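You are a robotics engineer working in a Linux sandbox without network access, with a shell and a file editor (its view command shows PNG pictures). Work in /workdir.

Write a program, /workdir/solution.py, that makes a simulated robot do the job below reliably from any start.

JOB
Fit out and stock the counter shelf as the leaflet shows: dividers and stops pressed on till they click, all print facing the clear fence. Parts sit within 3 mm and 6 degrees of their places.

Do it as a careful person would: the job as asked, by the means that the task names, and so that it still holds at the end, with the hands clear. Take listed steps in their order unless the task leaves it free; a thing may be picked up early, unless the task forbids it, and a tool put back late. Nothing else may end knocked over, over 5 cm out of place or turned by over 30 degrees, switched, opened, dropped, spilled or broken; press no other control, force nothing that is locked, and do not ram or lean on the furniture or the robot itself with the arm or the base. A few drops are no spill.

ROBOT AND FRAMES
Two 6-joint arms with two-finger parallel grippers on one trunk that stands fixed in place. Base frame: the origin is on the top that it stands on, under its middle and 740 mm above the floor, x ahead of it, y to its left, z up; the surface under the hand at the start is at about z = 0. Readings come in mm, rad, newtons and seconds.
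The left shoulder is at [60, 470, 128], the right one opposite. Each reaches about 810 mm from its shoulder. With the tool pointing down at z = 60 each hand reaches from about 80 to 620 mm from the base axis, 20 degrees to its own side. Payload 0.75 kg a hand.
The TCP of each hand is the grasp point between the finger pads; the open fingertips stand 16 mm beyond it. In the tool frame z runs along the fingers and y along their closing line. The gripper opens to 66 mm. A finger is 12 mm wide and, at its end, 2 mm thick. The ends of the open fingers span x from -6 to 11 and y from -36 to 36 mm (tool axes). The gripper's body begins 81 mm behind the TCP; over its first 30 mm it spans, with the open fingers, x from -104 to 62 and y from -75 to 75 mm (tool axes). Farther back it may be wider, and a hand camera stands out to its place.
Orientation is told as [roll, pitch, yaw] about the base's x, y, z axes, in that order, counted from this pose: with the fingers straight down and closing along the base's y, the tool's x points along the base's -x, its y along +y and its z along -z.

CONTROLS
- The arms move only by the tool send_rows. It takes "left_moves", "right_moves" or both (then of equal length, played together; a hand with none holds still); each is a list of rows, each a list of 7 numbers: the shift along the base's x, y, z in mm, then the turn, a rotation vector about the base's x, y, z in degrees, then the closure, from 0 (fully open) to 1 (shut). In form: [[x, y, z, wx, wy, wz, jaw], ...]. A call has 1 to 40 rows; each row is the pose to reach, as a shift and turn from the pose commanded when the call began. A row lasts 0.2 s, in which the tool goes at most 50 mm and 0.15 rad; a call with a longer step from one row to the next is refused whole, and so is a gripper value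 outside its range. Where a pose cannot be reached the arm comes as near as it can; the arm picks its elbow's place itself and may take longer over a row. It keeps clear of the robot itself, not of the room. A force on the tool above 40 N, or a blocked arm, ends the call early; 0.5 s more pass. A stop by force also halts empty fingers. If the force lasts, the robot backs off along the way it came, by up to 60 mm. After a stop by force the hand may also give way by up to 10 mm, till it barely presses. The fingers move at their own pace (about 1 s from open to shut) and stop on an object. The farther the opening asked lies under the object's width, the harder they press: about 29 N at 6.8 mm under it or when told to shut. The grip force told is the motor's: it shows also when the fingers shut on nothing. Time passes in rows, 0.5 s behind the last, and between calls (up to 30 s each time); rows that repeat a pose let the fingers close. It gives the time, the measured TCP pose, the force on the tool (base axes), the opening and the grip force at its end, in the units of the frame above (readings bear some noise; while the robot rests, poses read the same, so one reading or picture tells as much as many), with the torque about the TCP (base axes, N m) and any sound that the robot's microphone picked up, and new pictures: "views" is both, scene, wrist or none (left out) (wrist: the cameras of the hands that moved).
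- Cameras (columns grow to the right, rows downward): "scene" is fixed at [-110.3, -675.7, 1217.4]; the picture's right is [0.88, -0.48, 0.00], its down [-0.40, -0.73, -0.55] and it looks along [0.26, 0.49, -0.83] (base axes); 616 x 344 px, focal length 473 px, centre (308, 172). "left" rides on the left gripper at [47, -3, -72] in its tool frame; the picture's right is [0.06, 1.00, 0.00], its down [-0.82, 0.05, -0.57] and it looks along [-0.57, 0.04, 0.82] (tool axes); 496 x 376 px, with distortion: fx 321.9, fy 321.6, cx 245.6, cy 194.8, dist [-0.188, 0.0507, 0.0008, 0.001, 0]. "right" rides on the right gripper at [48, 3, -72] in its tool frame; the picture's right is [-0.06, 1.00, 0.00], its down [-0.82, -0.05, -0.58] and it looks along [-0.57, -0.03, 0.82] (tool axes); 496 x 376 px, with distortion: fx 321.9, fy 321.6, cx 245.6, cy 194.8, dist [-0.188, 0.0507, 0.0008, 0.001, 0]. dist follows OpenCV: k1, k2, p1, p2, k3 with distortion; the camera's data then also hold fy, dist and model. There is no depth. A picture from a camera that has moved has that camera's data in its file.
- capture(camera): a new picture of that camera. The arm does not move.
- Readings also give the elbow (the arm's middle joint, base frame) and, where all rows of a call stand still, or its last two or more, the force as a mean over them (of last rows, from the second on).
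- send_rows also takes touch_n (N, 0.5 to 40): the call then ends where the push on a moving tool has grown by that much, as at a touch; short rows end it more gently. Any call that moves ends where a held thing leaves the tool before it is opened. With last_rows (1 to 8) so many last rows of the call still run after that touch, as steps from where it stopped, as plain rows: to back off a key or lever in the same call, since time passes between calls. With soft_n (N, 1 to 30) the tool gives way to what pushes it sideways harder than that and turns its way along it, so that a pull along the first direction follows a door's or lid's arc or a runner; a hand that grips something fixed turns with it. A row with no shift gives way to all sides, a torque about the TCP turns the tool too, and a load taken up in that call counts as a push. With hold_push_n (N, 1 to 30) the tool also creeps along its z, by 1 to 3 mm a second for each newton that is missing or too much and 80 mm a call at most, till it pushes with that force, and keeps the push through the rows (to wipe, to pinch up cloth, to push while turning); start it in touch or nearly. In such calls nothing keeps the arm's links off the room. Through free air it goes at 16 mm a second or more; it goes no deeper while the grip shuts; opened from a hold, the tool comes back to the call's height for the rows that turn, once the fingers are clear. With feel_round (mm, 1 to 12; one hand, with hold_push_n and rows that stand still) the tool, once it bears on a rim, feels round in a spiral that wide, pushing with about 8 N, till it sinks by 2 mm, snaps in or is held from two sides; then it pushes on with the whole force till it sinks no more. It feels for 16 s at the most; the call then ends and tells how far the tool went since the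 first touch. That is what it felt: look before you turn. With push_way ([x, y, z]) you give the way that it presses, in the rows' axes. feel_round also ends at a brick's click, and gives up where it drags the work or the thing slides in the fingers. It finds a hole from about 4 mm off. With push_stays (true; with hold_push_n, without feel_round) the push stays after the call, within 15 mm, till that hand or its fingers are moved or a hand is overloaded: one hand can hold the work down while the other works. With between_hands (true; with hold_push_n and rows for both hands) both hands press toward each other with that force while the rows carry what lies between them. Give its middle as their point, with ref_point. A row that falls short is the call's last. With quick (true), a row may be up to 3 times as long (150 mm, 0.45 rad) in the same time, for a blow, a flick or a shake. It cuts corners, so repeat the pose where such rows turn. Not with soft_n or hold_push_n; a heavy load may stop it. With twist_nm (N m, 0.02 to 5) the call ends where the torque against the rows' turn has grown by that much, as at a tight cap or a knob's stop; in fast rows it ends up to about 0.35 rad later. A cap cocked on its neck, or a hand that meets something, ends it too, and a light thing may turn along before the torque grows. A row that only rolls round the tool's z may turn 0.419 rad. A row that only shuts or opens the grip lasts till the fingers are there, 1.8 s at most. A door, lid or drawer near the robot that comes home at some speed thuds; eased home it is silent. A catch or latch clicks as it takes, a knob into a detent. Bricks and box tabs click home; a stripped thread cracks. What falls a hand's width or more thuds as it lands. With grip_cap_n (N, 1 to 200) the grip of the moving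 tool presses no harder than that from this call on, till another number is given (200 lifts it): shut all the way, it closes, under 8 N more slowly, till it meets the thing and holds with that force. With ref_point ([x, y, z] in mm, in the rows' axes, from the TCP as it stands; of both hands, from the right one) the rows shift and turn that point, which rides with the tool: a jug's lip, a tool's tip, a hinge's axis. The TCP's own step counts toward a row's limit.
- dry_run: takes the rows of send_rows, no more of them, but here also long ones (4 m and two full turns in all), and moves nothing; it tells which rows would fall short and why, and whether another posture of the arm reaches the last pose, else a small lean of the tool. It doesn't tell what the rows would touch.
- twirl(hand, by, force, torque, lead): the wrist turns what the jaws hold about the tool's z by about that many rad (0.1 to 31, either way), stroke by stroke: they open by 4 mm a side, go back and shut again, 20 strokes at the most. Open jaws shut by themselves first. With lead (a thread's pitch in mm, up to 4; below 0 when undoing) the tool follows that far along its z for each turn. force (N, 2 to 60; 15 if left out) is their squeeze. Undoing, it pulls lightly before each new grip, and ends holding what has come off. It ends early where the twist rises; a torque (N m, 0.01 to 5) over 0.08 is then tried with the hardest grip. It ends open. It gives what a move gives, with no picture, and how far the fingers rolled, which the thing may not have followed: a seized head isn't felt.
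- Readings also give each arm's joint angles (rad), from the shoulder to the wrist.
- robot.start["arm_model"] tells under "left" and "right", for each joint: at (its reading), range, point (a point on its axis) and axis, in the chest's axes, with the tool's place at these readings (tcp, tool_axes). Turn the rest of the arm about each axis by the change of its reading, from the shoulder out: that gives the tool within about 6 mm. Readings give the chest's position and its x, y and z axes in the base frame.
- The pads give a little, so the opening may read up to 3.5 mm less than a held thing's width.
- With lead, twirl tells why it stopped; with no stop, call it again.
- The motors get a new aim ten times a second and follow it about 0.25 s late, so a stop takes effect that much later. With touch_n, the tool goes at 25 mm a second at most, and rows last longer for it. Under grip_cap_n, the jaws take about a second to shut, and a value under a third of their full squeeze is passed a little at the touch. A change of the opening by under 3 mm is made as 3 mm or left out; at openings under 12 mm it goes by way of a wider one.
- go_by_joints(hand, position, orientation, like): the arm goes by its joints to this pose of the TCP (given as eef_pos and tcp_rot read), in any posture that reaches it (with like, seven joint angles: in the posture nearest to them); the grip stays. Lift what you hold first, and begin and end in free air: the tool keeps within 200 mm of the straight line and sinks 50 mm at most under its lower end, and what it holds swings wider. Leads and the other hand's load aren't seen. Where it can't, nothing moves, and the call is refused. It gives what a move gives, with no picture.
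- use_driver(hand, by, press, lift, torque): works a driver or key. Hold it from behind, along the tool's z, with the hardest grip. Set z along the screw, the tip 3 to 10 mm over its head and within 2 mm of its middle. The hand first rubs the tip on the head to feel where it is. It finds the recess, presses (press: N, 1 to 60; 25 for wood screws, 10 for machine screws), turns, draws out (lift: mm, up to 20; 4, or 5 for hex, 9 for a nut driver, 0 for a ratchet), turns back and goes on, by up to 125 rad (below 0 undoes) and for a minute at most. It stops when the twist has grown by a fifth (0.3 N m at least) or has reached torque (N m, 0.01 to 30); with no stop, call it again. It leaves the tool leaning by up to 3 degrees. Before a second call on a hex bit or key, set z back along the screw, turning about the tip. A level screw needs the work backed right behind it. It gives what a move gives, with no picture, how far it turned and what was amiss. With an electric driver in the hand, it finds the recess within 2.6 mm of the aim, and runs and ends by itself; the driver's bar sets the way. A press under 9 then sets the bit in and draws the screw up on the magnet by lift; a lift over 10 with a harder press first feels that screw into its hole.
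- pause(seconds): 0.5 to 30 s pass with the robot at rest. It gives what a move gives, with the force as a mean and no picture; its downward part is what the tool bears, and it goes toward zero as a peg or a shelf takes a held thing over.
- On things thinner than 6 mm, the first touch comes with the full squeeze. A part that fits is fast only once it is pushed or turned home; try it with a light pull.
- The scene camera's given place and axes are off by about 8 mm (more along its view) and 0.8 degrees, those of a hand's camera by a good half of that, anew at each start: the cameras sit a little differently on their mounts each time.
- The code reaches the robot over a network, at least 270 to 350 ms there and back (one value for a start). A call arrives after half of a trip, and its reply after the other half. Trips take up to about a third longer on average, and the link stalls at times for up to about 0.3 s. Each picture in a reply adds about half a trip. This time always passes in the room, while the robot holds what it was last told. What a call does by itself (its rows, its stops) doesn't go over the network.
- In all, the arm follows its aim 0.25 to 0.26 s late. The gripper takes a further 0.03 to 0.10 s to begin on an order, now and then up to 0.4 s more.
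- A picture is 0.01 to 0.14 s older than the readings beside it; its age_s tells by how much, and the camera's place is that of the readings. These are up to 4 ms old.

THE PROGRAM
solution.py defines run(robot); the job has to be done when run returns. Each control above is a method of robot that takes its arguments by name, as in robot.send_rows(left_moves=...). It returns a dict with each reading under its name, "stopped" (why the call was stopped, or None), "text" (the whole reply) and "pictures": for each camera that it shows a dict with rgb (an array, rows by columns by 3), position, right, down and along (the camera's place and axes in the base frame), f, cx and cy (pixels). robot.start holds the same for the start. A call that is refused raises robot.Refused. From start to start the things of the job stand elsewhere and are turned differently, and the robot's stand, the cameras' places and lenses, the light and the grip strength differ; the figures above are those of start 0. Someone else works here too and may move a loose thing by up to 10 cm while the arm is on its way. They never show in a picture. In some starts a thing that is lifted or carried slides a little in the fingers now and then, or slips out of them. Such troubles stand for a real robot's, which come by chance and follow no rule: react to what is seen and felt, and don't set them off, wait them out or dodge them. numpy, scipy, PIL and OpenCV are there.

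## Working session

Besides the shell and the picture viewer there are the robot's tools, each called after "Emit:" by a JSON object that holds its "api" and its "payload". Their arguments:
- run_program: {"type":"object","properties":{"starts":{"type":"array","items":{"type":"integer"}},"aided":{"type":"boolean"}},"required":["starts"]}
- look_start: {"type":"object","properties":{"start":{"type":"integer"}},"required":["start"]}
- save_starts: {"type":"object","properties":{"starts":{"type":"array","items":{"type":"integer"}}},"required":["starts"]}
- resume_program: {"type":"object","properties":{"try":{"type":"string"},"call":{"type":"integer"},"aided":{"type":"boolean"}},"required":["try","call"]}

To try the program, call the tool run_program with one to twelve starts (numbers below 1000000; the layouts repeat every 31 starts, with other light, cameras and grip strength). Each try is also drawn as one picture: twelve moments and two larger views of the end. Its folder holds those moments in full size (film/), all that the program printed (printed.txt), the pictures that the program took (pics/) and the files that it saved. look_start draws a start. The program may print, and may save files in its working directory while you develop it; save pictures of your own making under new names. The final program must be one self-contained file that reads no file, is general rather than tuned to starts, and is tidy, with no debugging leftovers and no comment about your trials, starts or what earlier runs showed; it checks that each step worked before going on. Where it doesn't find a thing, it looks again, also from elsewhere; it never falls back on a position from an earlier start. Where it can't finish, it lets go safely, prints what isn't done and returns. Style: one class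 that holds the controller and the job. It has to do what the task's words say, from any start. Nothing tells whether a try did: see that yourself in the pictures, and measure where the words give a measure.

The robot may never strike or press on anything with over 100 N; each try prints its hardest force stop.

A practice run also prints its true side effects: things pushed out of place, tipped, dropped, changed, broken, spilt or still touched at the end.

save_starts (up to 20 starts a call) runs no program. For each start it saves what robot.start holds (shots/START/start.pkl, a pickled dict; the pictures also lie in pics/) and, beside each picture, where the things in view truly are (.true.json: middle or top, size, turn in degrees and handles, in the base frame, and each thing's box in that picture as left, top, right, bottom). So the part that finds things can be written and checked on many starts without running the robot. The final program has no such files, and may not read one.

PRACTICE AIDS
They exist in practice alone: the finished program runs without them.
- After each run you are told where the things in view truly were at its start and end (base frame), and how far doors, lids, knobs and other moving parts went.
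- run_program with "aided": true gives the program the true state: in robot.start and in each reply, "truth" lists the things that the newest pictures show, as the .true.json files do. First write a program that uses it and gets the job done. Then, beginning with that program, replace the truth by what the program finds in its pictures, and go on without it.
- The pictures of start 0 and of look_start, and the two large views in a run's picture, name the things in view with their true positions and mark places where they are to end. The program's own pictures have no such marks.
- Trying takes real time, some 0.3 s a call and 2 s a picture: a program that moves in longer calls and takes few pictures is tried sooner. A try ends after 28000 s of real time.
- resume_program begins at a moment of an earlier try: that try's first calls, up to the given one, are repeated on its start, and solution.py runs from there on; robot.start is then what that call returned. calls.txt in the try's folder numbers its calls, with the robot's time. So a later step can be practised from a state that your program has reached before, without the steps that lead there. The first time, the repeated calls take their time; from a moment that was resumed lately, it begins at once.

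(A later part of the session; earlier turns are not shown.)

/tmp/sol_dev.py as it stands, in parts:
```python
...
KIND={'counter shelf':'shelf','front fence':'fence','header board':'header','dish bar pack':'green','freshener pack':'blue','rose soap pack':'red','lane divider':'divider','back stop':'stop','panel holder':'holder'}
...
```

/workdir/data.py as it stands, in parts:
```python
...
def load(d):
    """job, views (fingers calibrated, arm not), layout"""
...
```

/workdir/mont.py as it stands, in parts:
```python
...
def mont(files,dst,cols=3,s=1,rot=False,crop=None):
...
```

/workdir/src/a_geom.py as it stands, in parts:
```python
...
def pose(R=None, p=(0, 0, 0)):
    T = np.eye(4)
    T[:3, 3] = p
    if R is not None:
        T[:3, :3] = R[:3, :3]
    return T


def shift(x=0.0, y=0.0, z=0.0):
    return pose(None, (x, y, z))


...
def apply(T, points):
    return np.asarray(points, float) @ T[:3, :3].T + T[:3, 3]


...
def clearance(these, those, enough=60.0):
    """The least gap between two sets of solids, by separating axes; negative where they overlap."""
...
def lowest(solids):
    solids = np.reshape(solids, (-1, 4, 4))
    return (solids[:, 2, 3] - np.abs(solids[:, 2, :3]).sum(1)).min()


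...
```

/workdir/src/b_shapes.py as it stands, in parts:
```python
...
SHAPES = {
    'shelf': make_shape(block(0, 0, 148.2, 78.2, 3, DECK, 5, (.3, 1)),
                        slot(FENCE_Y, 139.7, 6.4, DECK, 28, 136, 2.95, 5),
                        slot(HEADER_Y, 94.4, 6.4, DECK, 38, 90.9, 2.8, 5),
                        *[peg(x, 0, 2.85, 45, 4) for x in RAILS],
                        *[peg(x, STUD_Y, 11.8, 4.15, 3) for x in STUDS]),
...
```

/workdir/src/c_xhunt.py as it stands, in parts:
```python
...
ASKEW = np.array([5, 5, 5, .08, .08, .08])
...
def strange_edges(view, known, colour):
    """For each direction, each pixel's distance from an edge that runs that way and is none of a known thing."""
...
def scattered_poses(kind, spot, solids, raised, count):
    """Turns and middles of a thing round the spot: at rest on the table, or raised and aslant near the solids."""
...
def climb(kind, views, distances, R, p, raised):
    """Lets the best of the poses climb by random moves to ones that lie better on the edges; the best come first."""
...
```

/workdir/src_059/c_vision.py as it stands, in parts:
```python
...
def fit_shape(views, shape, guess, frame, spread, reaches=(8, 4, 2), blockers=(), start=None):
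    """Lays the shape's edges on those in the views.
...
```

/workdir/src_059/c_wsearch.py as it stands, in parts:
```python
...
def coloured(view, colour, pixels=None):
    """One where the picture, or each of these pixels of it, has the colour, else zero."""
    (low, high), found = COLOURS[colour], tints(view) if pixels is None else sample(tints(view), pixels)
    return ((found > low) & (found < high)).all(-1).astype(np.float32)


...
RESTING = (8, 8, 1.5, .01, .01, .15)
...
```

```bash
cd /workdir; grep -E "DROP|nudge|TROUBLE|plan\(|END" runs/069_start*/say.txt | cut -c10-190
```

```text
start1/say.txt:plan(blue) -> way(0.0 rightg(x0 c0.0) > rightg(x0 c0.0))
start1/say.txt:  TROUBLE the right hand has not got through
start1/say.txt:plan(blue) -> way(8.0 rightg(x1 c0.0) spot[ 150 -120    0])
start1/say.txt:plan(blue) -> way(0.0 rightg(x0 c0.0) > rightg(x0 c0.0))
start1/say.txt:plan(red) -> way(9.3 rightg(x0 c0.4) spot[150  30   0])
start1/say.txt:   DROP red row 16 of 18 thud 0.0 [([127.0, -200.0, 38.0], 52.0, 0)]
start1/say.txt:  TROUBLE the right hand has not got through
start1/say.txt:plan(red) -> way(9.3 rightg(x0 c0.4) spot[150  30   0])
start1/say.txt:plan(red) -> way(0.9 leftg(x0 c0.4) > leftg(x0 c0.4))
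start1/say.txt:plan(green) -> way(5.6 rightg(x0 c2.8) > rightg(x0 c2.8))
start1/say.txt:   DROP green row 17 of 17 None 44.5 [([117.0, -132.0, 154.0], 139.0, 67)]
start1/say.txt:  TROUBLE the right hand has not got through
start1/say.txt:plan(green) -> way(5.0 rightg(x1 c0.0) > rightg(x1 c0.0))
start1/say.txt:END {'stop': 3, 'divider': 4, 'fence': 1, 'header': 1} 372 98 723.0 475 MB
start3/say.txt:plan(green) -> way(0.0 rightg(x0 c0.0) > rightg(x0 c0.0))
start3/say.txt:   DROP green row 16 of 28 None 0.0 [([355.0, -189.0, 34.0], -33.0, 0)]
start3/say.txt:  TROUBLE the right hand has not got through
start3/say.txt:plan(green) -> way(0.0 rightg(x0 c0.0) > rightg(x0 c0.0))
start3/say.txt:plan(blue) -> way(0.0 rightg(x0 c0.0) > rightg(x0 c0.0))
start3/say.txt:plan(red) -> way(0.9 rightg(x0 c0.4) > rightg(x0 c0.4))
start3/say.txt:  TROUBLE the red does not sit right
start3/say.txt:plan(red) -> way(0.0 leftg(x0 c0.0) > leftg(x0 c0.0))
start3/say.txt:   DROP red row 13 of 2 None 0.0 [([172.0, 81.0, 60.0], 101.0, 15)]
start3/say.txt:  TROUBLE the left hand has not got through
start3/say.txt:plan(red) -> way(27.6 rightg(x18 c13.5) spot[330  60   0])
start3/say.txt:plan(red) -> way(0.9 leftg(x0 c0.4) > leftg(x0 c0.4))
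start3/say.txt:END {'stop': 3, 'divider': 4, 'fence': 1, 'header': 1} 444 110 789.7 477 MB
start4/say.txt:plan(green) -> way(0.2 rightg(x0 c0.1) > rightg(x0 c0.1))
start4/say.txt:   DROP green row 16 of 34 None 0.0 [([352.0, -260.0, 27.0], 64.0, 97)]
start4/say.txt:  TROUBLE the right hand has not got through
start4/say.txt:plan(red) -> way(0.0 rightg(x0 c0.0) > rightg(x0 c0.0))
start4/say.txt:plan(blue) -> way(0.9 rightg(x0 c0.4) > rightg(x0 c0.4))
start4/say.txt:  TROUBLE a green was not found
start4/say.txt:plan(green) -> way(25.9 rightg(x0 c1.0) spot[420   0  68])
start4/say.txt:  TROUBLE the way to the green is blocked
start4/say.txt:plan(green) -> way(27.4 rightg(x0 c2.6) spot[420   0  68])
start4/say.txt:  TROUBLE the way to the green is blocked
start4/say.txt:plan(green) -> way(27.4 rightg(x0 c2.6) spot[420   0  68])
start4/say.txt:  TROUBLE the way to the green is blocked
start4/say.txt:plan(green) -> way(27.7 rightg(x0 c2.8) spot[420   0  68])
start4/say.txt:  TROUBLE the way to the green is blocked
start4/say.txt:plan(green) -> way(27.9 rightg(x0 c3.0) spot[420   0  68])
start4/say.txt:  TROUBLE the way to the green is blocked
start4/say.txt:plan(green) -> way(27.9 rightg(x0 c3.0) spot[420   0  68])
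start4/say.txt:  TROUBLE the way to the green is blocked
start4/say.txt:plan(green) -> way(29.2 rightg(x0 c4.3) spot[420   0  68])
start4/say.txt:  TROUBLE the way to the green is blocked
start4/say.txt:plan(green) -> way(13.3 rightg(x0 c4.3) > leftg(x0 c1.0) meet)
start4/say.txt:  TROUBLE the way to the green is blocked
start4/say.txt:plan(green) -> way(16.0 rightg(x0 c8.0) > leftg(x0 c0.0) meet)
start4/say.txt:  TROUBLE the way to the green is blocked
start4/say.txt:plan(green) -> way(25.3 rightg(x-29 c1.3) spot[420   0  68])
start4/say.txt:  TROUBLE the way to the green is blocked
start4/say.txt:plan(green) -> way(10.7 rightg(x-28 c2.6) > leftg(x0 c0.1) meet)
start4/say.txt:  TROUBLE the way to the green is blocked
start4/say.txt:END {'stop': 3, 'divider': 4, 'fence': 1, 'green': 1, 'header': 1} 509 150 1067.1 475 MB
```

```bash
cd /workdir && awk '/DROP/{f=1} f' runs/069_start4/say.txt | grep -vE "glide|settle|measure|register|press" | cut -c1-260 | sed -n '1,14p;50,110p'
```

```text
   DROP green row 16 of 34 None 0.0 [([352.0, -260.0, 27.0], 64.0, 97)]
  send right False test drop None [-0.2  0.2 -0.7]  #122
  TROUBLE the right hand has not got through
recover() #122 t277 r122
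  search_again(green) #122 t277 r122
    hunt hunt53.pkl green [ 362.1 -297.     0. ] 9s [] TRUE [([352.0, -260.0, 27.0], 97)]
  search_again() -> False
  search_again(green) #129 t297 r138
    hunt hunt56.pkl green [ 400.3 -259.3    0. ] 10s [] TRUE [([352.0, -260.0, 27.0], 97)]
  search_again() -> False
== red #135
  read_print(red) #135 t326 r156
    refit red v59l 0.94/149 [-8.4  4.4  1.2] [-0.6 -0.1 -0.6]  alt[0.94, 0.77]
    print red -0.50
  sits_right(blue [ 10 -33  18] ) -> True [0.3 0.4 0.9] true [ 10. -33.  63.] yaw 0 tilt 0
== green #211
  TROUBLE a green was not found
recover() #211 t487 r221
  search_again(green) #211 t487 r221
    refit green v124r 0.51/204 [-2.8 -2.9 -0.6] [ 0.5  0.7 -0.1] 
== green #308
  read_print(green) #308 t720 r289
    refit green v125r 0.53/166 [ 4.9  3.6 -2.2] [-0.2 -1.9  1.9] 
    print green -0.50
    refit green v126r 0.48/192 [-0.5 -1.7 -2.7] [-0.8 -0.4  2.5] 
    print green 0.00
    refit green v127l 0.58/199 [ 7.6 -4.7 -2.8] [-0.1  0.2 -6.1] 
    print green -0.56
plan(green) -> way(25.9 rightg(x0 c1.0) spot[420   0  68])
pick_up(right green g(x0 c1.0)) #330 t741 r313
  refit green v128r 0.59/84 [-2.1  4.5  0. ] [ 0.  -0.   2.1] 
  refit green v129r 0.66/83 [0.4 1.1 0.2] [ 0.3 -0.  -0. ] 
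  TROUBLE the way to the green is blocked
recover() #337 t774 r319
== green #339
plan(green) -> way(27.4 rightg(x0 c2.6) spot[420   0  68])
pick_up(right green g(x0 c2.6)) #353 t777 r335
  refit green v130r 0.68/73 [ 5.4  2.4 -0.1] [ 0.3 -0.3 -0.6] 
  refit green v131r 0.61/73 [-1.5  0.3  1.7] [-0.1 -0.   1.2] 
  TROUBLE the way to the green is blocked
recover() #362 t807 r341
== green #364
plan(green) -> way(27.4 rightg(x0 c2.6) spot[420   0  68])
pick_up(right green g(x0 c2.6)) #374 t810 r356
  refit green v132r 0.65/78 [ 0.3 -4.9 -1. ] [-0.4  0.  -0.8] 
  refit green v133r 0.66/74 [-0.  -0.7 -0.8] [ 0.2 -0.4  0.2] 
  TROUBLE the way to the green is blocked
recover() #379 t837 r362
== green #381
plan(green) -> way(27.7 rightg(x0 c2.8) spot[420   0  68])
pick_up(right green g(x0 c2.8)) #394 t840 r377
  refit green v134r 0.63/74 [ 0.1  7.9 -0.8] [-0.1 -0.   0.8] 
  refit green v135r 0.63/75 [-0.8 -2.2  1.6] [-0.   0.1 -0. ] 
  TROUBLE the way to the green is blocked
recover() #399 t869 r383
== green #401
plan(green) -> way(27.9 rightg(x0 c3.0) spot[420   0  68])
pick_up(right green g(x0 c3.0)) #413 t872 r399
  refit green v136r 0.70/73 [ 5.7  2.1 -1.1] [ 0.3 -0.4 -2. ] 
  refit green v137r 0.64/72 [-2.  -0.1  1.2] [-0.1 -0.1  0.4] 
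  TROUBLE the way to the green is blocked
recover() #418 t896 r403
== green #420
plan(green) -> way(27.9 rightg(x0 c3.0) spot[420   0  68])
pick_up(right green g(x0 c3.0)) #431 t899 r418
  refit green v138r 0.65/90 [-1.3 -4.3  0.4] [-2.7  2.  -1.5] 
  refit green v139r 0.72/80 [ 1.1 -1.3 -2. ] [ 2.6 -3.7  1.4] 
  TROUBLE the way to the green is blocked
recover() #436 t927 r423
== green #438
plan(green) -> way(29.2 rightg(x0 c4.3) spot[420   0  68])
pick_up(right green g(x0 c4.3)) #454 t930 r440
  refit green v140r 0.65/79 [3.8 5.7 1.9] [-0.4 -3.1  1.3] 
  refit green v141r 0.72/76 [ 1.6  2.4 -0.8] [-2.   1.1 -0.3] 
  TROUBLE the way to the green is blocked
```

```bash
cd /workdir && cat src/e_control.py
```

```text
# ---------------------------------------------------------------- the controller and the job

class ShelfFitter:
    def __init__(self, robot):
        self.robot, self.hands, self.clicked, self.popped, self.unslid = robot, [], False, False, []
        for name in HANDS:
            model = make_arm(robot.start['arm_model'][name], np.array(robot.start['chest position']))
            self.hands.append(Record(name=name, model=model, arm=model, errors=np.zeros(12), jaw=0.0,
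                                     lead=np.zeros(6), held=None, grasp=None))
        self.read(robot.start)
        for hand in self.hands:
            hand.aim, hand.sight = hand.q.copy(), make_view(robot.start['pictures'][hand.name])
            hand.camera = inverse(self.pose_of(hand)) @ hand.sight.pose
        self.body = TRUNK + [solid(shift(*hand.model.points[1][:2]), (-a, -a, 0), (a, a, top))
                             for hand in self.hands for a, top in ((72, 12), (48, 165))]
        self.fixtures, self.views = self.body + UNSEEN_TABLE, []
        self.permitted, self.attempt, self.setbacks = {}, None, []
        self.shelf, self.holder = make_thing('shelf'), make_thing('holder')
        self.things = [self.shelf, self.holder,
                       *[make_thing(kind, self.holder, T) for kind, T in RACKED.items()],
                       *[make_thing(kind) for kind in (*PACK_SIZES, *CLICKING) for _ in PLACES[kind]]]

    # ------------------------------------------------------------ where things are

    def other(self, hand):
        return self.hands[hand is self.hands[0]]

    def pose_of(self, item):
        """The pose of a hand's tool or of a thing."""
        if item is None:
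            return np.eye(4)
        return forward(item.arm, item.q)[0] if hasattr(item, 'arm') else self.pose_of(item.base) @ item.pose

    def put(self, thing, T, base):
        thing.base, thing.pose = base, rigid(inverse(self.pose_of(base)) @ T)

    def lose(self, thing):
        self.put(thing, self.pose_of(thing), None)
        thing.lost, thing.home, thing.searches, thing.trail = True, False, 0, [thing.pose, *thing.trail[:1]]

    def shape_of(self, thing):
        """The thing's shape with all that it carries."""
        shape = SHAPES[thing.kind]
        for part in self.things:
            if part.base is thing:
                shape = joined(shape, SHAPES[part.kind], part.pose)
        return shape

    def solids(self, *but):
        """The fixtures and all things whose place is known, but for these and what they carry."""
        unknown = [*but, *[thing for thing in self.things if thing.lost]]
        return self.fixtures + [box for thing in self.things
                                if not any(item is thing or item is thing.base for item in unknown)
                                for box in solids_of(thing.kind, self.pose_of(thing))]

    def solids_of_arm(self, hand):
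        return arm_solids(hand.arm, hand.q, hand.opening)

    def floor(self):
        """The height that a travelling hand keeps: above all things whose place is unknown."""
        return max([FLOOR] + [self.shape_of(thing).high[2] + 12 for thing in self.things if thing.lost])

    # ------------------------------------------------------------ moving

    def read(self, reply):
        self.reply = reply
        self.clicked |= 'snap' in str(reply.get('heard'))
        self.popped |= 'pop' in str(reply.get('heard'))
        for hand in self.hands:
            R = Rotation.from_euler('xyz', reply[f'{hand.name}_tcp_rot']).as_matrix()
            q = np.array(reply[f'{hand.name}_joint angles'])[JOINTS]
            T, J, _ = forward(hand.model, q)
            error = difference(pose(R, reply[f'{hand.name}_eef_pos']) @ DOWN, T) * POSE_WEIGHTS
            J = J * POSE_WEIGHTS[:, None]
            hand.q = q + np.linalg.solve(J.T @ J + 25 * np.eye(6), J.T @ error)
            hand.opening = reply[f'{hand.name}_opening']
            hand.force = np.array(reply[f'{hand.name}_contact_force'])

    def send(self, hand, aims, **options):
        """Commands these joint angles in turn. False if the arm was stopped."""
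        aims = [np.r_[min(aim[0], WIDEST_SWING + .003), aim[1:]] for aim in aims]
        aims = [q for a, b in zip([hand.aim, *aims], aims) for q in spaced(hand.model, [a, b], 46)]
        for first in range(0, len(aims), 40):
            rows = rows_to(hand.model, hand.aim, aims[first:first + 40], hand.jaw)
            self.read(self.robot.send_rows(**{f'{hand.name}_moves': rows}, **options))
            hand.aim = aims[first + len(rows) - 1]
            if self.reply['stopped'] or ('out of reach' in self.reply['text'] and np.abs(hand.aim - hand.q).max() > .1):
                hand.aim = hand.q.copy()
                return False
        return True

    def permits(self, hand, q):
        """Whether the robot lets the arm come down into this posture, with a little to spare."""
        way = [raised(hand.arm, q, height, pull) for height, pull in ((60, -30), (30, 3), (14, 3), (-3, 3))]
        if any(waypoint is None for waypoint in way):
            return False
        key = hand.name, *q.round(2)
        if key not in self.permitted:
            rows = rows_to(hand.model, hand.aim, [*spaced(hand.model, [hand.q, way[0]], 90), *way[1:]], hand.jaw)
            short = self.robot.dry_run(**{f'{hand.name}_moves': rows})['text'].split('(')[0]
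            self.permitted[key] = not any(f' {len(rows) - back}' in short for back in range(3))
        return self.permitted[key]

    def follow(self, hand, waypoints, pace=40.0, **options):
        """Leads the joints along the waypoints, pace mm a row, with each aim ahead by the joint's dead band."""
        start, lead, aims = hand.q, hand.lead, []
        hand.aim, path = start + lead, spaced(hand.model, [start, *waypoints], pace)
        for before, q in zip([start, *path], path):
            lead = np.clip(lead + 8 * (q - before), -DEAD_BAND, DEAD_BAND)
            aims.append(q + lead)
        done = self.send(hand, aims + aims[-1:], **options)
        slack = np.clip(hand.aim - hand.q, -.8 * DEAD_BAND, .8 * DEAD_BAND)
        stuck = (np.abs(hand.q - start) < .002) & (np.abs(path - start).max() < .3)
        hand.lead = np.where(stuck, slack, lead) if done else np.zeros(6)
        return done

    def glide(self, hand, goal, pace=12.0, **options):
        """Takes the tool to the goal in a straight line."""
        line = straight_line(hand.arm, hand.q, goal)
        return line is not None and self.follow(hand, line, pace, **options)

    def settle(self, hand, goal, point=TIP, within=FINE):
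        """Trims the joints till the point, given in the tool's frame, lies at its goal. The wrist does most."""
        for _ in range(8):
            error = difference(goal @ shift(*point), self.pose_of(hand) @ shift(*point)) / within
            if np.abs(error).max() < 1:
                return True
            J = jacobian_at(hand.arm, hand.q, point) / np.array(within)[:, None]
            step = np.linalg.solve(J.T @ J + np.diag(1 / TRIM ** 2), J.T @ error)
            against = (step * hand.lead < 0) & (np.abs(step) < .35 * DEAD_BAND)
            step = np.linalg.solve(J.T @ J + np.diag(1 / TRIM ** 2 + 1e9 * against), J.T @ error)
            if not self.follow(hand, [hand.q + step], 12) or norm(hand.force) > 14:
                return False
        return False

    def relax(self, hand):
        """Ends the push of a hand that bears on something."""
        self.send(hand, [hand.q + hand.lead])

    def set_opening(self, hand, opening, **options):
        if abs(hand.jaw - (1 - opening / FULL_OPENING)) > .005:
            hand.jaw = float(1 - opening / FULL_OPENING)
            self.send(hand, [hand.aim] * 2, **options)

    def travel(self, hand, goal):
        """Takes the hand round all obstacles to the goal, a pose or joint angles."""
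        q = goal if goal.ndim == 1 else natural_joints(hand.arm, goal)
        solids = self.solids(hand) + self.solids_of_arm(self.other(hand))
        route = None if q is None else find_route(hand.arm, hand_solids(hand), hand.q, q, solids, self.floor())
        return route is not None and self.follow(hand, route)

    def park(self, hand):
        T = tool_pose((330, SIDE[hand.name] * 520, 330), 0)
        return norm(self.pose_of(hand)[:3, 3] - T[:3, 3]) < 40 or self.travel(hand, T)

    # ------------------------------------------------------------ looking

    def capture(self, hand):
        view = make_view(self.robot.capture(camera=hand.name)['pictures'][hand.name])
        view.hand, view.q, view.others = hand, hand.q.copy(), self.solids_of_arm(self.other(hand))
        view.pose = self.pose_of(hand) @ hand.camera
        view.covered = finger_cover(view, self.pose_of(hand), hand.opening)
        return view

    def find_fingers(self, hand):
        """Measures where the open fingers stand before the hand's camera, by their outline alone."""
        view, T = self.capture(hand), self.pose_of(hand)
        view.rgb = np.maximum(view.rgb, np.uint8(min(1.5 * np.median(view.rgb[view.covered].max(1)), 70)))
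        hand.sight.covered, view.covered = view.covered, np.zeros_like(view.covered)
        fit = best_fit([view], finger_edges(hand.opening), T, T, (7, 5, 9, .006, .006, .006), 30, WIDE)
        if fit.score > .7:
            hand.camera = inverse(fit.pose) @ T @ hand.camera
            hand.arm = corrected_arm(hand, hand.errors)
        return fit.score > .7

    def look_from(self, hand, poses):
        """A view from the first of these tool poses that the hand gets to, or None."""
        for T in poses:
            if self.travel(hand, T):
                return self.capture(hand)
        return None

    def look_at(self, target, worth):
        """A view of the target by an empty hand, from where a picture would have the greatest worth; or None."""
        options = []
        for hand in self.hands:
            if hand.held is None:
                busy = self.solids_of_arm(self.other(hand)) if self.other(hand).held else []
                solids, gripper = np.array(self.solids() + busy), gripper_solids(FULL_OPENING)
                for azimuth, (elevation, distance) in OUTLOOKS:
                    q = natural_joints(hand.arm, looking_pose(hand, target, distance, azimuth, elevation))
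                    room = None if q is None else arm_room(hand.arm, gripper, q, solids)
                    if room and room.gap > 35 and room.height > self.floor() - 10:
                        view = Record(**{**vars(hand.sight), 'pose': room.pose @ hand.camera, 'others': busy})
                        options.append((worth(view), hand, q))
        for value, hand, q in sorted(options, key=lambda option: -option[0])[:8]:
            if self.other(hand).held is None:
                self.park(self.other(hand))
            if value > 0 and self.travel(hand, q):
                self.set_opening(hand, FULL_OPENING)
                return self.capture(hand)
        return None

    def refit(self, views, thing, spread, tries=8):
        """Corrects the thing's pose by the views. False if they don't show it near there."""
        T, shape = self.pose_of(thing), self.shape_of(thing)
        held = any(thing.base is hand for hand in self.hands)
        level = shift(*apply(T, SHAPES[thing.kind].middle)) @ about('z', heading(T))
        frame = self.pose_of(thing.base) @ shift(*TIP) if held else level
        guesses = [T] if thing.print_known else [T, *look_alikes(thing.kind, T)]
        fit = max((best_fit(views, shape, guess, frame, spread, tries, WIDE, self.solids(thing)) for guess in guesses),
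                  key=lambda fit: fit.score)
        seen = fit.score > LEAST_SCORE and fit.count > 15
        if seen:
            self.put(thing, fit.pose, thing.base)
        return seen

    def register(self, view, thing):
        """Corrects the view's pose by a thing. False if it doesn't show the thing."""
        T = self.pose_of(thing)
        fit = best_fit([view], self.shape_of(thing), T, view.pose, 1.5 * TRUE_VIEW, 6, WIDE, self.solids(thing))
        seen = fit.score > LEAST_SCORE and fit.count > (100 if thing is self.shelf else 40)
        if seen:
            view.pose = T @ inverse(fit.pose) @ view.pose
        return seen

    def sweep(self, hand, stations):
        """Views of the table from stations given as radius and azimuth about the shoulder, and the hand's roll."""
        views, side = [], SIDE[hand.name]
        for radius, azimuth, roll in stations:
            place = apply(on_table(*hand.model.points[1][:2], -side * azimuth), (radius, 0, 305))
            views.append(self.look_from(hand, [tool_pose(place, -side * (azimuth + roll))]))
        self.park(hand)
        return [view for view in views if view]

    # ------------------------------------------------------------ taking stock

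    def survey(self):
        """Calibrates the hands and looks over the table."""
        for hand in self.hands:
            self.park(hand)
        for hand in self.hands:
            for yaw in (0, -60, 60):
                if self.travel(hand, tool_pose((300, SIDE[hand.name] * 400, 320), yaw * SIDE[hand.name])):
                    if self.find_fingers(hand):
                        break
            views = self.sweep(hand, SURVEY)
            hand.table = table_tint(views)
            self.views += views
        if not self.calibrate():
            self.survey_again()
            require(self.calibrate(), 'the shelf was not found')
        self.fixtures = self.body + find_leaflets(self.views) + find_racks(self.views)
        self.find_lost(self.views)
        if any(thing.lost for thing in self.things):
            count = len(self.views)
            self.survey_again()
            self.find_lost(self.views)
            self.find_lost(self.views[count:])

    def survey_again(self):
        for hand in self.hands:
            self.park(self.other(hand))
            self.views += self.sweep(hand, SECOND_SURVEY)

    def calibrate(self):
        """Finds the shelf and, from how the cameras see it, the errors of both arms."""
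        shape, trials = SHAPES['shelf'], []
        for _, place in likely_places('shelf', self.views, 1):
            for view, way in itertools.product(best_views(self.views, shape, place, [], 3), EITHER_WAY):
                fit = best_fit([view], shape, place @ way, view.pose, ROUGH_VIEW, 10, WIDE)
                trials.append((fit.score, place @ way))
        if not trials or max(score for score, _ in trials) < .55:
            return False
        shelf = max(trials, key=lambda trial: trial[0])[1]
        for hand in self.hands:
            middle = shelf[:3, 3] + UP * DECK
            x, y, _ = middle - hand.model.points[1]
            for azimuth, elevation, distance in SHELF_VIEWS:
                azimuth = np.degrees(np.arctan2(y, x)) - SIDE[hand.name] * azimuth
                view = self.look_from(hand, [looking_pose(hand, middle, distance + more, azimuth, elevation - more / 8)
                                             for more in (0, 60, 130, 200)])
                self.views += [view] if view else []
            self.park(hand)
        sightings = {}
        for count, tries, spread in ((3, 12, ROUGH_VIEW), (6, 5, ROUGH_VIEW / 3), (14, 1, ROUGH_VIEW / 6)):
            for hand in self.hands:
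                for view in best_views([v for v in self.views if v.hand is hand], shape, shelf, [], count):
                    if id(view) not in sightings:
                        fit = best_fit([view], shape, shelf, view.pose, spread, tries, WIDE[2 * (tries == 1):])
                        fit = fit_shape([view], shape, fit.pose, fit.pose, FREE, (3, 2))
                        if fit.score > .55 and fit.count > 300:
                            sightings[id(view)] = make_sighting(view, fit)
            if not sightings:
                return False
            errors, shelf, _ = fit_errors(self.hands, list(sightings.values()), shelf)
            for hand, own in zip(self.hands, errors):
                hand.errors, hand.arm = own, corrected_arm(hand, own)
            for view in self.views:
                view.pose = forward(view.hand.arm, view.q)[0] @ view.hand.camera
        self.shelf.pose, self.shelf.lost = shelf, False
        return all(sum(s.hand is hand for s in sightings.values()) >= 3 for hand in self.hands)

    def accept(self, thing, T):
        """Gives a lost thing this pose if a close look bears that out."""
        thing.pose, thing.lost, thing.print_known = T, False, thing.kind not in PRINTED
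        thing.lost = not self.inspect(thing)
        return not thing.lost

    def find_lost(self, views):
        """Places the lost things where the views suggest them on the table."""
        for kind in SEARCHES:
            alike = [thing for thing in self.things if thing.kind == kind]
            lost = [thing for thing in alike if thing.lost]
            for fit in search(kind, self.shape_of(lost[0]), views, 2 * len(alike) + 1, self.solids()) if lost else []:
                taken = kind in PLACES and clearance(solids_of(kind, fit.pose), self.solids()) < -4
                if lost and fit.score > .25 and not taken and self.accept(lost[-1], fit.pose):
                    lost.pop()

    def view_of(self, thing, earlier=()):
        """A close view of the thing, from elsewhere than the earlier ones; or None."""
        T, shape, blockers = self.pose_of(thing), self.shape_of(thing), self.solids(thing)
        return self.look_at(apply(T, shape.middle),
                            lambda view: view_worth(view, shape, T, blockers) * apart(view, earlier))

    def inspect(self, thing):
        """Takes a close look at the thing. False if it isn't there."""
        view = self.view_of(thing)
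        return view is not None and self.refit([view], thing, spread_at(thing.kind, self.pose_of(thing)))

    def views_round(self, spot):
        """Three views from above that together show most of what lies round the spot."""
        (cells, odds), views = cells_round(spot, 36), []
        cells, shown, solids = cells + 15 * UP, np.zeros(len(cells)), self.solids()

        def showing(view):
            return in_sight(view, cells) & ~hidden(view.pose[:3, 3], cells, solids + view.others)

        def worth(view):
            steep = -view.pose[2, 2] / norm(view.pose[:3, 3] - spot) ** .5
            return showing(view) @ (odds * .6 ** shown) * apart(view, views) * steep

        while len(views) < 3 and (view := self.look_at(spot, worth)):
            self.shelf.lost or self.register(view, self.shelf)
            views.append(view)
            shown += showing(view)
        return views

    def search_again(self, thing):
        """Looks for a lost thing: round where it was last, then along and off its way, and all over the table."""
        thing.searches += 1
        if not thing.trail or thing.searches % 4 == 3:
            for hand in self.hands:
                self.park(hand)
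            return self.find_lost([view for hand in self.hands if hand.held is None
                                   for view in self.sweep(hand, SURVEY + SECOND_SURVEY)])
        last, first = [apply(T, SHAPES[thing.kind].middle) * (1, 1, 0) for T in (thing.trail[0], thing.trail[-1])]
        back = min(1, 30 / (1 + norm(first - last))) if thing.searches == 1 else CHANCE.random()
        spot = last + back * (first - last) + CHANCE.normal(size=3) * (40, 40, 0) * (thing.searches - 1) ** .5
        views = self.views_round(spot)
        known = [(SHAPES[other.kind], self.pose_of(other), self.solids(other)) for other in self.things
                 if not other.lost and not getattr(other.base, 'lost', False)]
        fits = hunt(thing.kind, self.shape_of(thing), views, spot, known, self.solids()) if views else []
        guesses = [fit for fit in fits[:2] if fit.score > (.2 if SHAPES[thing.kind].colour else .5)]
        if thing.kind in PANELS:
            slots = self.holder.pose @ RACKED[thing.kind], self.shelf.pose @ PLACES[thing.kind][0]
            guesses += [Record(pose=shift(z=4) @ T, score=.5) for T in slots if norm(T[:3, 3] - last) < 90]
        return any(self.accept(thing, nearest_alike(thing.kind, guess.pose, thing.trail[0]))
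                   for guess in sorted(guesses, key=lambda guess: -guess.score))

    def read_print(self, thing):
        """Looks at the thing's faces till it is sure of its front and its top, and turns its pose to suit."""
        kind, T, blockers, views = thing.kind, self.pose_of(thing), self.solids(thing), []

        def worth(view):
            way = view.pose[:3, 3] - apply(T, SHAPES[kind].middle)
            shown = len(face_points(view, kind, T, np.sign(way @ T[:3, 1]), blockers))
            return shown * abs(way @ T[:3, 1]) * apart(view, views) / norm(way) ** 1.5

        for least_front, least_upright in ((.4, .1), (.4, .1), (.3, .05), (.25, 0)):
            views.append(self.look_at(apply(T, SHAPES[kind].high * (0, 0, .6)), worth))
            require(views[-1], f'the faces of the {kind} cannot be seen')
            self.expect(views[-1], thing)
            T = self.pose_of(thing)
            front = print_evidence(views, kind, T, blockers)
            upright = upright_evidence(views, kind, T, blockers) if kind in PACK_SIZES else 1
            if abs(front) > least_front and abs(upright) >= least_upright:
                facing = spun(kind, T, 'z', 180 * (front < 0))
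                self.put(thing, spun(kind, facing, 'y', 180 * (upright < -.05)), thing.base)
                thing.print_known = True
                return
        raise RuntimeError(f'the print on the {kind} cannot be made out')

    def expect(self, view, thing):
        """Corrects the pose of a thing that stands on the table, or of what it stands in; else that is lost."""
        whole = thing.base if thing.base is self.holder or thing.home else thing
        spread = PANEL_EDGE_ON if whole.kind in PANELS else spread_at(whole.kind, self.pose_of(whole))
        if not self.refit([view], whole, spread):
            self.lose(whole)
        require(not whole.lost, f'the {whole.kind} is not where it was')
        if whole is self.holder and SHAPES[thing.kind].colour:
            self.refit([view], thing, IN_SLOT, 12)
```

```bash
cd /workdir && cat src/c_xhunt.py; cat t50.py; cat mont.py; ls runs/069_start4/pics | sed -n 50,62p
```

```text
# ---------------------------------------------------------------- the hunt for a thing that may lie in any way

DIRECTIONS = np.arange(8) * np.pi / 8
STRAY = 110.0
ASKEW = np.array([5, 5, 5, .08, .08, .08])
CHANCE = np.random.default_rng(0)


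def line_strength(view, way):
    """How sharp an edge runs this way through each pixel, and which pixels lie on an edge's crest."""
    along = np.array([np.cos(way), np.sin(way)])
    x, y = np.meshgrid(*[np.arange(-7, 8)] * 2)
    kernel = np.exp(-.5 * ((x * along[0] + y * along[1]) / 3.5) ** 2 - .5 * ((y * along[0] - x * along[1]) / .6) ** 2)
    du, dv = slopes(view)
    rise = np.float32(dv * along[0] - du * along[1])
    size = np.sqrt((cv2.filter2D(rise - cv2.GaussianBlur(rise, (0, 0), 3), -1, kernel / kernel.sum()) ** 2).mean(2))
    plain = (cv2.filter2D(rise, -1, kernel) ** 2).mean(2)
    beside = [np.roll(plain, (round(side * along[0]), round(-side * along[1])), (0, 1)) for side in (1.2, -1.2)]
    return size, (plain >= np.maximum(*beside)) & (plain > (.8 * size * kernel.sum()) ** 2)


def wooden(view):
    return cv2.morphologyEx(coloured(view, 'holder'), cv2.MORPH_CLOSE, np.ones((5, 5)))


def strange_edges(view, known, colour):
    """For each direction, each pixel's distance from an edge that runs that way and is none of a known thing."""
    explained = np.uint8(view.covered | (cv2.erode(wooden(view), np.ones((5, 5))) > 0))
    fitting = cv2.dilate(cv2.erode(coloured(view, colour), np.ones((3, 3))), np.ones((7, 7))) > 0 if colour else True
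    for shape, T, blockers in known:
        index = visible_samples(view, shape, T, blockers)
        ends = [project(view, apply(T, shape.points[index] + s * shape.tangents[index]))[0] for s in (-3, 3)]
        cv2.polylines(explained, list(np.int32(np.round(np.stack(ends, 1)))), False, 1, 4)
    sizes, ridges = map(np.array, zip(*[line_strength(view, way) for way in DIRECTIONS]))
    least = np.maximum(.8 * sizes.max(0), max(.004, 3.8 * np.median(sizes[:, explained == 0])))
    return np.array([cv2.distanceTransform(np.uint8(~edges), cv2.DIST_L2, 3)
                     for edges in ridges & (sizes > least) & (explained == 0) & fitting])


def edge_gains(distances, width):
    """How much nearer to an edge each pixel lies than its surroundings do."""
    near = np.exp(-.5 * np.minimum(distances / width, 9) ** 2)
    gains = np.array([each - cv2.GaussianBlur(each, (0, 0), 10 + 2 * width) for each in near])
    gains[:, [0, -1]] = gains[:, :, [0, -1]] = 0
    return gains


def edge_scores(views, gains, rows, R, p):
    """For many poses at once: what the edge samples gain in the views."""
    scores = np.zeros(len(p))
    for part in np.array_split(np.arange(len(p)), 1 + len(p) // 500):
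        points, tangents = [rows[:, k:k + 3] @ R[part].transpose(0, 2, 1) for k in (0, 3)]
        points += p[part, None]
        for view, gain in zip(views, gains):
            eyes = np.einsum('ij,ijk->ik', view.pose[:3, 3] - p[part], R[part])
            facing = np.maximum(*[eyes @ rows[:, k:k + 3].T - (rows[:, :3] * rows[:, k:k + 3]).sum(1) for k in (6, 9)])
            pixels = project(view, points)[0]
            along = project(view, points + tangents)[0] - pixels
            way = np.int32(np.arctan2(along[..., 1], along[..., 0]) / DIRECTIONS[1] + 16.5) % len(DIRECTIONS)
            u, v = np.int32(np.clip(pixels + .5, 0, np.array(gain.shape[:0:-1]) - 1)).transpose(2, 0, 1)
            scores[part] += (gain[way, v, u] * (facing > 0)).sum(1)
    return scores


def cells_round(spot, size):
    """Places on the table round the spot, and the odds that a thing has strayed to each."""
    cells = plan_cells(spot - 2.5 * STRAY, spot + 2.5 * STRAY + 1, 0, size).reshape(-1, 3)
    odds = np.exp(-.5 * (np.linalg.norm(cells - spot, axis=1) / STRAY) ** 2)
    return cells, odds / odds.sum()


def shows_wood(views, kind, T):
    """Whether the holder's colour fills most of the place that a part at this pose would cover."""
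    points = apply(T, CHANCE.uniform(SHAPES[kind].low, SHAPES[kind].high, (80, 3)))
    shown = [sample(wooden(view), project(view, points)[0])[in_sight(view, points)] for view in views]
    return np.concatenate(shown + [[0]]).mean() > .65


def scattered_poses(kind, spot, solids, raised, count):
    """Turns and middles of a thing round the spot: at rest on the table, or raised and aslant near the solids."""
    (cells, odds), shape = cells_round(spot, 8), SHAPES[kind]
    middles, axes, halves = box_parts(solids)
    way = np.einsum('ijk,jkl->ijl', (cells[:, None] - middles) * (1, 1, 0), axes)
    beside = (np.abs(way) < halves + .4 * norm(shape.high - shape.low)).all(2)
    heights = np.minimum((beside * (middles[:, 2] + halves[:, 2])).max(1), 75) * raised
    odds = odds * (1e-6 + (heights > 0))
    index, rests = CHANCE.choice(len(cells), count, p=odds / odds.sum()), CHANCE.choice(RESTS[kind], count)
    slants = CHANCE.normal(size=(count, 3)) * (.3, .3, 0) * raised * CHANCE.random((count, 1))
    R = (Rotation.from_rotvec(slants) * Rotation.from_rotvec(CHANCE.uniform(0, 2 * np.pi, (count, 1)) * UP)).as_matrix()
    z = rests[:, 2, :3] @ shape.middle + rests[:, 2, 3] + heights[index] * CHANCE.random(count)
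    return R @ rests[:, :3, :3], cells[index] + z[:, None] * UP


def climb(kind, views, distances, R, p, raised):
    """Lets the best of the poses climb by random moves to ones that lie better on the edges; the best come first."""
    shape = SHAPES[kind]
    rows = shape.rows[np.linspace(0, len(shape.rows) - 1, 60).astype(int)]
    rows[:, :3] -= shape.middle
    freedom = np.array([1, 1, raised, raised, raised, 1]) * np.repeat([1.3, 3.2 / (shape.high - shape.low).max()], 3)
    for width, keep, tries in ((6, 1000, 1), (6, 700, 12), (5, 400, 16), (4, 200, 24), (3, 120, 30), (2, 100, 40)):
        gains = [edge_gains(each, width) for each in distances]
        for _ in range(1 + 2 * (tries > 1)):
            moves = CHANCE.normal(size=(len(p) * tries, 6)) * CHANCE.random((len(p) * tries, 1)) * width * freedom
            moves[::tries] = 0
            R = Rotation.from_rotvec(moves[:, 3:]).as_matrix() @ np.repeat(R, tries, 0)
            p = np.repeat(p, tries, 0) + moves[:, :3]
            scores = edge_scores(views, gains, rows, R, p).reshape(-1, tries)
            best = np.argsort(-scores.max(1))[:keep]
            R, p = R[best * tries + scores.argmax(1)[best]], p[best * tries + scores.argmax(1)[best]]
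    return [pose(turned, middle) @ shift(*-shape.middle) for turned, middle in zip(R, p)]


def hunt(kind, shape, views, spot, known, solids):
    """Fits of a thing that stands or lies anyhow round the spot, by the edges that nothing else explains."""
    def borne(T, slack):
        return abs(min(lowest(T @ shape.solids), clearance(T @ shape.solids, solids))) < slack

    colour = shape.colour or (kind in ('stop', *PACK_SIZES) and kind)
    distances, fits = [strange_edges(view, known, colour) for view in views], []
    for raised in (False, True)[:1 + (kind in PLACES)]:
        tried = []
        for T in climb(kind, views, distances, *scattered_poses(kind, spot, solids, raised, 100000), raised):
            if len(tried) < 10 and borne(T, 10) and all(pose_gap(T, other) > 12 for other in tried):
                tried.append(T)
                frame = shift(*apply(T, SHAPES[kind].middle))
                fit = fit_shape(views, shape, T, frame, ASKEW if raised else RESTING, (5, 3, 2), solids)
                fit.worth = fit.score * fit.count ** .3 * (1 - .05 * raised)
                if borne(fit.pose, 4.5) and (kind == 'holder' or not shows_wood(views, kind, fit.pose)):
                    fits.append(fit)
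    return sorted(fits, key=lambda fit: -fit.worth)
from off import *
import re
from multiprocessing import Pool
def one(f):
    kind,shape,views,spot,known,solids=pickle.load(open(f,'rb'))
    d=os.path.dirname(f); line=next(l for l in open(d+'/say.txt') if os.path.basename(f) in l)
    tr=[t for v in views for t in v.truth if KIND.get(t['name'])==kind and all(norm(apply(T,sh.middle)-t['centre'])>14 for sh,T,_ in known) and norm((t['centre']-spot)[:2])<250]
    if not tr: return None
    for v in views: [vars(v).pop(k,None) for k in ('slopes','tints')]
    t=time.time(); fits=hunt(kind,shape,views,spot,known,solids)
    err=lambda c:min(norm(np.array(c)-x['centre']) for x in tr)
    old=re.findall(r'\(\[([^\]]*)\], \d+, np.float64\(([\d.]+)\)',line.split('TRUE')[0])
    return f[5:],kind,tr[0]['centre'],tr[0]['tilt'],'old',[(round(err(eval(c))),float(s)) for c,s in old[:2]],'new',[(round(err(apply(x.pose,shape.middle))),round(float(x.score),2)) for x in fits[:2]],round(time.time()-t)
if __name__=='__main__':
    fs=[]
    for d in sorted(glob.glob('runs/065_*')+glob.glob('runs/061_*')):
        seen={}
        for l in open(d+'/say.txt'):
            m=re.search(r'hunt (hunt\d+.pkl) (\w+)',l)
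            if m and m.group(2) in sys.argv[1:] and 'TRUE []' not in l and seen.get(m.group(2),0)<3: seen[m.group(2)]=seen.get(m.group(2),0)+1; fs.append(d+'/'+m.group(1))
    print(len(fs))
    with Pool(2) as p:
        for r in p.imap(one,fs):
            if r: print(*r,flush=True)
import sys,cv2,numpy as np,glob
def mont(files,dst,cols=3,s=1,rot=False,crop=None):
    ims=[]
    for f in files:
        im=cv2.imread(f) if isinstance(f,str) else f
        if crop: im=im[crop[1]:crop[3],crop[0]:crop[2]]
        if rot: im=np.ascontiguousarray(im[::-1,::-1])
        im=cv2.resize(im,None,fx=s,fy=s,interpolation=cv2.INTER_CUBIC if s>=1 else cv2.INTER_AREA)
        if isinstance(f,str): cv2.putText(im,'/'.join(f.split('/')[-3::2])[:-4],(2,12),0,.45,(0,255,255),1)
        ims.append(im)
    H=max(i.shape[0] for i in ims);W=max(i.shape[1] for i in ims)
    rows=(len(ims)+cols-1)//cols
    o=np.zeros((rows*H,cols*W,3),np.uint8)
    for k,im in enumerate(ims): o[k//cols*H:k//cols*H+im.shape[0],k%cols*W:k%cols*W+im.shape[1]]=im
    cv2.imwrite(dst,o)
if __name__=='__main__':
    a=sys.argv
    mont(a[5:],a[1],int(a[2]),float(a[3]),a[4]=='r')
060_right.png
063_right.json
063_right.png
065_right.json
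065_right.png
068_right.json
068_right.png
070_right.json
070_right.png
073_right.json
073_right.png
075_right.json
075_right.png
```

```bash
cd /workdir && cat > q15.py <<'E'
from off import *
import mont
f=sys.argv[1]
kind,shape,views,spot,known,solids=pickle.load(open(f,'rb'))
ims=[]
for v in views:
    [vars(v).pop(k,None) for k in ('slopes','tints')]
    ims.append(v.rgb[...,::-1].copy())
for v in views:
    d=strange_edges(v,known,kind); im=v.rgb[...,::-1].copy()//2; im[coloured(v,kind)>0]=(0,120,0); im[d.min(0)==0]=(0,255,255); ims.append(im)
mont.mont(ims,'m.png',3,1)
E
python3 q15.py runs/069_start4/hunt53.pkl; grep -n "def coloured" -B12 -A14 src/c_vision.py
```

```text
(no output)
```

View /workdir/m.png

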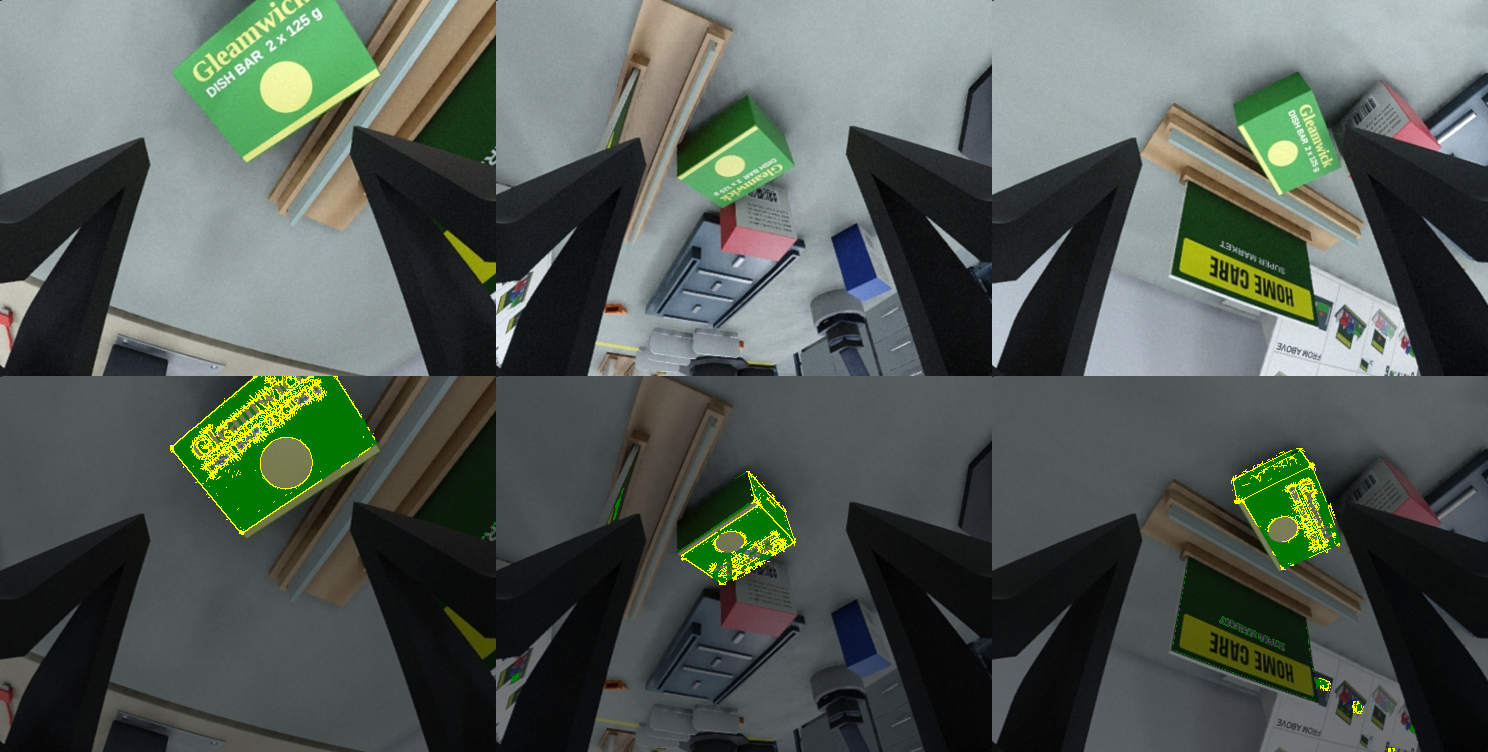

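```bash
cd /workdir && cat > q16.py <<'E'
from off import *
f=sys.argv[1]
kind,shape,views,spot,known,solids=pickle.load(open(f,'rb'))
for v in views: [vars(v).pop(k,None) for k in ('slopes','tints')]
tr=[t for v in views for t in v.truth if KIND.get(t['name'])==kind][0]; print(tr['centre'],tr['yaw'],tr['tilt'])
distances=[strange_edges(v,known,kind) for v in views]
for raised in (False,True):
    Ts=climb(kind, views, distances, *scattered_poses(kind, spot, solids, raised, 100000), raised)
    for T in Ts[:100:20]:
        frame = shift(*apply(T, SHAPES[kind].middle))
        fit = fit_shape(views, shape, T, frame, ASKEW if raised else RESTING, (5, 3, 2), solids)
        print(raised, apply(T,shape.middle), T[2,:3].round(2), round(lowest(T@shape.solids),1), round(clearance(T@shape.solids,solids),1),'fit',round(fit.score,2),apply(fit.pose,shape.middle),round(lowest(fit.pose@shape.solids),1), round(clearance(fit.pose@shape.solids,solids),1))
E
python3 q16.py runs/069_start4/hunt53.pkl; python3 q16.py runs/069_start4/hunt56.pkl; grep -n "def coloured" -B12 -A14 src/*.py | cut -c1-160; grep -n "def clearance" -A22 src/a_geom.py
```

```text
[352.0, -260.0, 27.0] 64.0 97
False [ 347.1 -259.    22.3] [0. 1. 0.] 0.0 -9.8 fit 0.37 [ 346.5 -260.1   25.4] 2.2 -10.7
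False [ 347.1 -259.1   22.3] [0. 1. 0.] 0.0 -9.8 fit 0.37 [ 346.5 -260.1   25.5] 2.3 -10.7
False [ 346.9 -259.3   22.3] [0. 1. 0.] 0.0 -10.1 fit 0.37 [ 346.5 -260.2   25.5] 2.3 -10.7
False [ 347.5 -259.1   22.3] [0. 1. 0.] 0.0 -9.5 fit 0.4 [ 348. -259.   23.] 0.1 -10.1
False [ 352.8 -275.2   22.3] [0. 1. 0.] 0.0 -9.3 fit 0.3 [ 352.9 -275.1   21.4] -2.1 -9.4
True [ 347.5 -259.3   22.5] [0. 1. 0.] -0.7 -9.7 fit 0.65 [ 350.1 -261.5   24.6] -1.4 -7.3
True [ 346.3 -260.5   26. ] [-0.  1.  0.] 2.3 -11.8 fit 0.64 [ 350.  -261.5   24.7] -1.1 -7.3
True [ 348.3 -266.4   24.8] [-0.2  0.9 -0.4] -18.9 -10.2 fit 0.36 [ 349.8 -266.2   21.7] -22.3 -10.1
True [ 365.6 -269.1   26.9] [ 0.   1.  -0.1] 2.4 -12.8 fit 0.34 [ 365.3 -268.9   27.4] 3.7 -11.5
True [ 368.9 -268.6   23.6] [-0.   1.   0.1] -2.5 -14.1 fit 0.32 [ 368.1 -268.2   25.1] -0.6 -13.5
[352.0, -260.0, 27.0] 64.0 97
False [ 347.  -261.4   22.3] [0. 1. 0.] 0.0 -7.8 fit 0.49 [ 348.3 -262.    25.4] 1.3 -6.7
False [ 347.2 -260.6   22.3] [0. 1. 0.] 0.0 -8.5 fit 0.48 [ 348.4 -262.    25.4] 1.2 -6.8
False [ 346.9 -261.3   22.3] [0. 1. 0.] 0.0 -8.5 fit 0.48 [ 348.3 -261.9   25.5] 1.4 -6.9
False [ 346.  -261.    22.3] [0. 1. 0.] 0.0 -9.6 fit 0.54 [ 348.  -261.2   26.8] 3.5 -7.5
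False [ 346.7 -260.5   22.3] [0. 1. 0.] 0.0 -8.9 fit 0.54 [ 348.  -261.2   26.8] 3.5 -7.5
True [ 348.2 -261.7   25.4] [ 0.   1.  -0.2] -2.9 -10.3 fit 0.68 [ 350.  -262.7   26.4] -2.3 -8.2
True [ 350.4 -262.8   26.1] [ 0.   1.  -0.2] -2.8 -7.8 fit 0.68 [ 350.  -262.7   26.4] -2.2 -8.2
True [ 359.1 -265.3   15.4] [-0.   0.1  1. ] -22.4 -3.1 fit 0.48 [ 358.6 -266.7   15.3] -21.6 -2.7
True [ 351.2 -267.    17.5] [0.1 0.9 0.4] -21.5 -6.4 fit 0.43 [ 352.1 -266.5   19.8] -16.8 -5.0
True [ 369.  -287.7   21.1] [ 0.   1.  -0.2] -8.4 -21.0 fit 0.31 [ 368.8 -288.2   23.5] -6.2 -21.1
src/c_wsearch.py-30-                       for view in views])
src/c_wsearch.py-31-    tint = np.median(tints, 0)
src/c_wsearch.py-32-    for width in (2, 1, 1):
src/c_wsearch.py-33-        tint = np.median(tints[(np.abs(tints - tint) < width * np.array([.025, .025, .3])).all(1)], 0)
src/c_wsearch.py-34-    return tint
src/c_wsearch.py-35-
src/c_wsearch.py-36-
src/c_wsearch.py-37-@remembered
src/c_wsearch.py-38-def tints(view):
src/c_wsearch.py-39-    return log_tints(cv2.GaussianBlur(view.rgb.astype(np.float32), (0, 0), .9)) - view.hand.table
src/c_wsearch.py-40-
src/c_wsearch.py-41-
src/c_wsearch.py:42:def coloured(view, colour, pixels=None):
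src/c_wsearch.py-43-    """One where the picture, or each of these pixels of it, has the colour, else zero."""
src/c_wsearch.py-44-    (low, high), found = COLOURS[colour], tints(view) if pixels is None else sample(tints(view), pixels)
src/c_wsearch.py-45-    return ((found > low) & (found < high)).all(-1).astype(np.float32)
src/c_wsearch.py-46-
src/c_wsearch.py-47-
src/c_wsearch.py-48-def bright_lines(view):
src/c_wsearch.py-49-    """How far each pixel stands out as part of a thin, pale line."""
src/c_wsearch.py-50-    light = cv2.GaussianBlur(log_tints(view.rgb)[..., 2], (0, 0), .7)
src/c_wsearch.py-51-    ridge = cv2.morphologyEx(light, cv2.MORPH_TOPHAT, cv2.getStructuringElement(cv2.MORPH_ELLIPSE, (9, 9)))
src/c_wsearch.py-52-    pale = (np.abs(tints(view)[..., :2] - (0, .03)) < .06).all(2) & (tints(view)[..., 2] > -.1)
src/c_wsearch.py-53-    return cv2.dilate(np.clip(ridge / .12, 0, 1) * pale, np.ones((2, 2))).astype(np.float32)
src/c_wsearch.py-54-
src/c_wsearch.py-55-
src/c_wsearch.py-56-def plan_cells(low, high, z, size):
185:def clearance(these, those, enough=60.0):
186-    """The least gap between two sets of solids, by separating axes; negative where they overlap."""
187-    (p, A, a), (q, B, b) = box_parts(these), box_parts(those)
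188-    way = np.abs(np.einsum('ijk,jkl->ijl', p[:, None] - q, B)) - b
189-    i, j = np.nonzero(way.max(2) - np.linalg.norm(a, axis=1)[:, None] < enough)
190-    if len(i) == 0:
191-        return enough
192-    A, a, b = A[i].transpose(0, 2, 1), a[i, :, None], b[j, None, :]
193-    R, t = A @ B[j], A @ (q[j] - p[i])[..., None]
194-    S, one, two = np.abs(R), [1, 2, 0], [2, 0, 1]
195-    own = np.abs(t) - a - (S * b).sum(2, keepdims=True)
196-    other = np.abs((t * R).sum(1, keepdims=True)) - (S * a).sum(1, keepdims=True) - b
197-    crossed = (np.abs(t[:, two] * R[:, one] - t[:, one] * R[:, two]) - a[:, one] * S[:, two] - a[:, two] * S[:, one]
198-               - b[..., one] * S[..., two] - b[..., two] * S[..., one] - .01) / np.sqrt(np.maximum(1 - R * R, 1e-6))
199-    return min(enough, np.max([gaps.max((1, 2)) for gaps in (own, other, crossed)], 0).min())
200-
201-
202-def lowest(solids):
203-    solids = np.reshape(solids, (-1, 4, 4))
204-    return (solids[:, 2, 3] - np.abs(solids[:, 2, :3]).sum(1)).min()
205-
206-
207-def hidden(eye, points, solids, grow=0.0):
```

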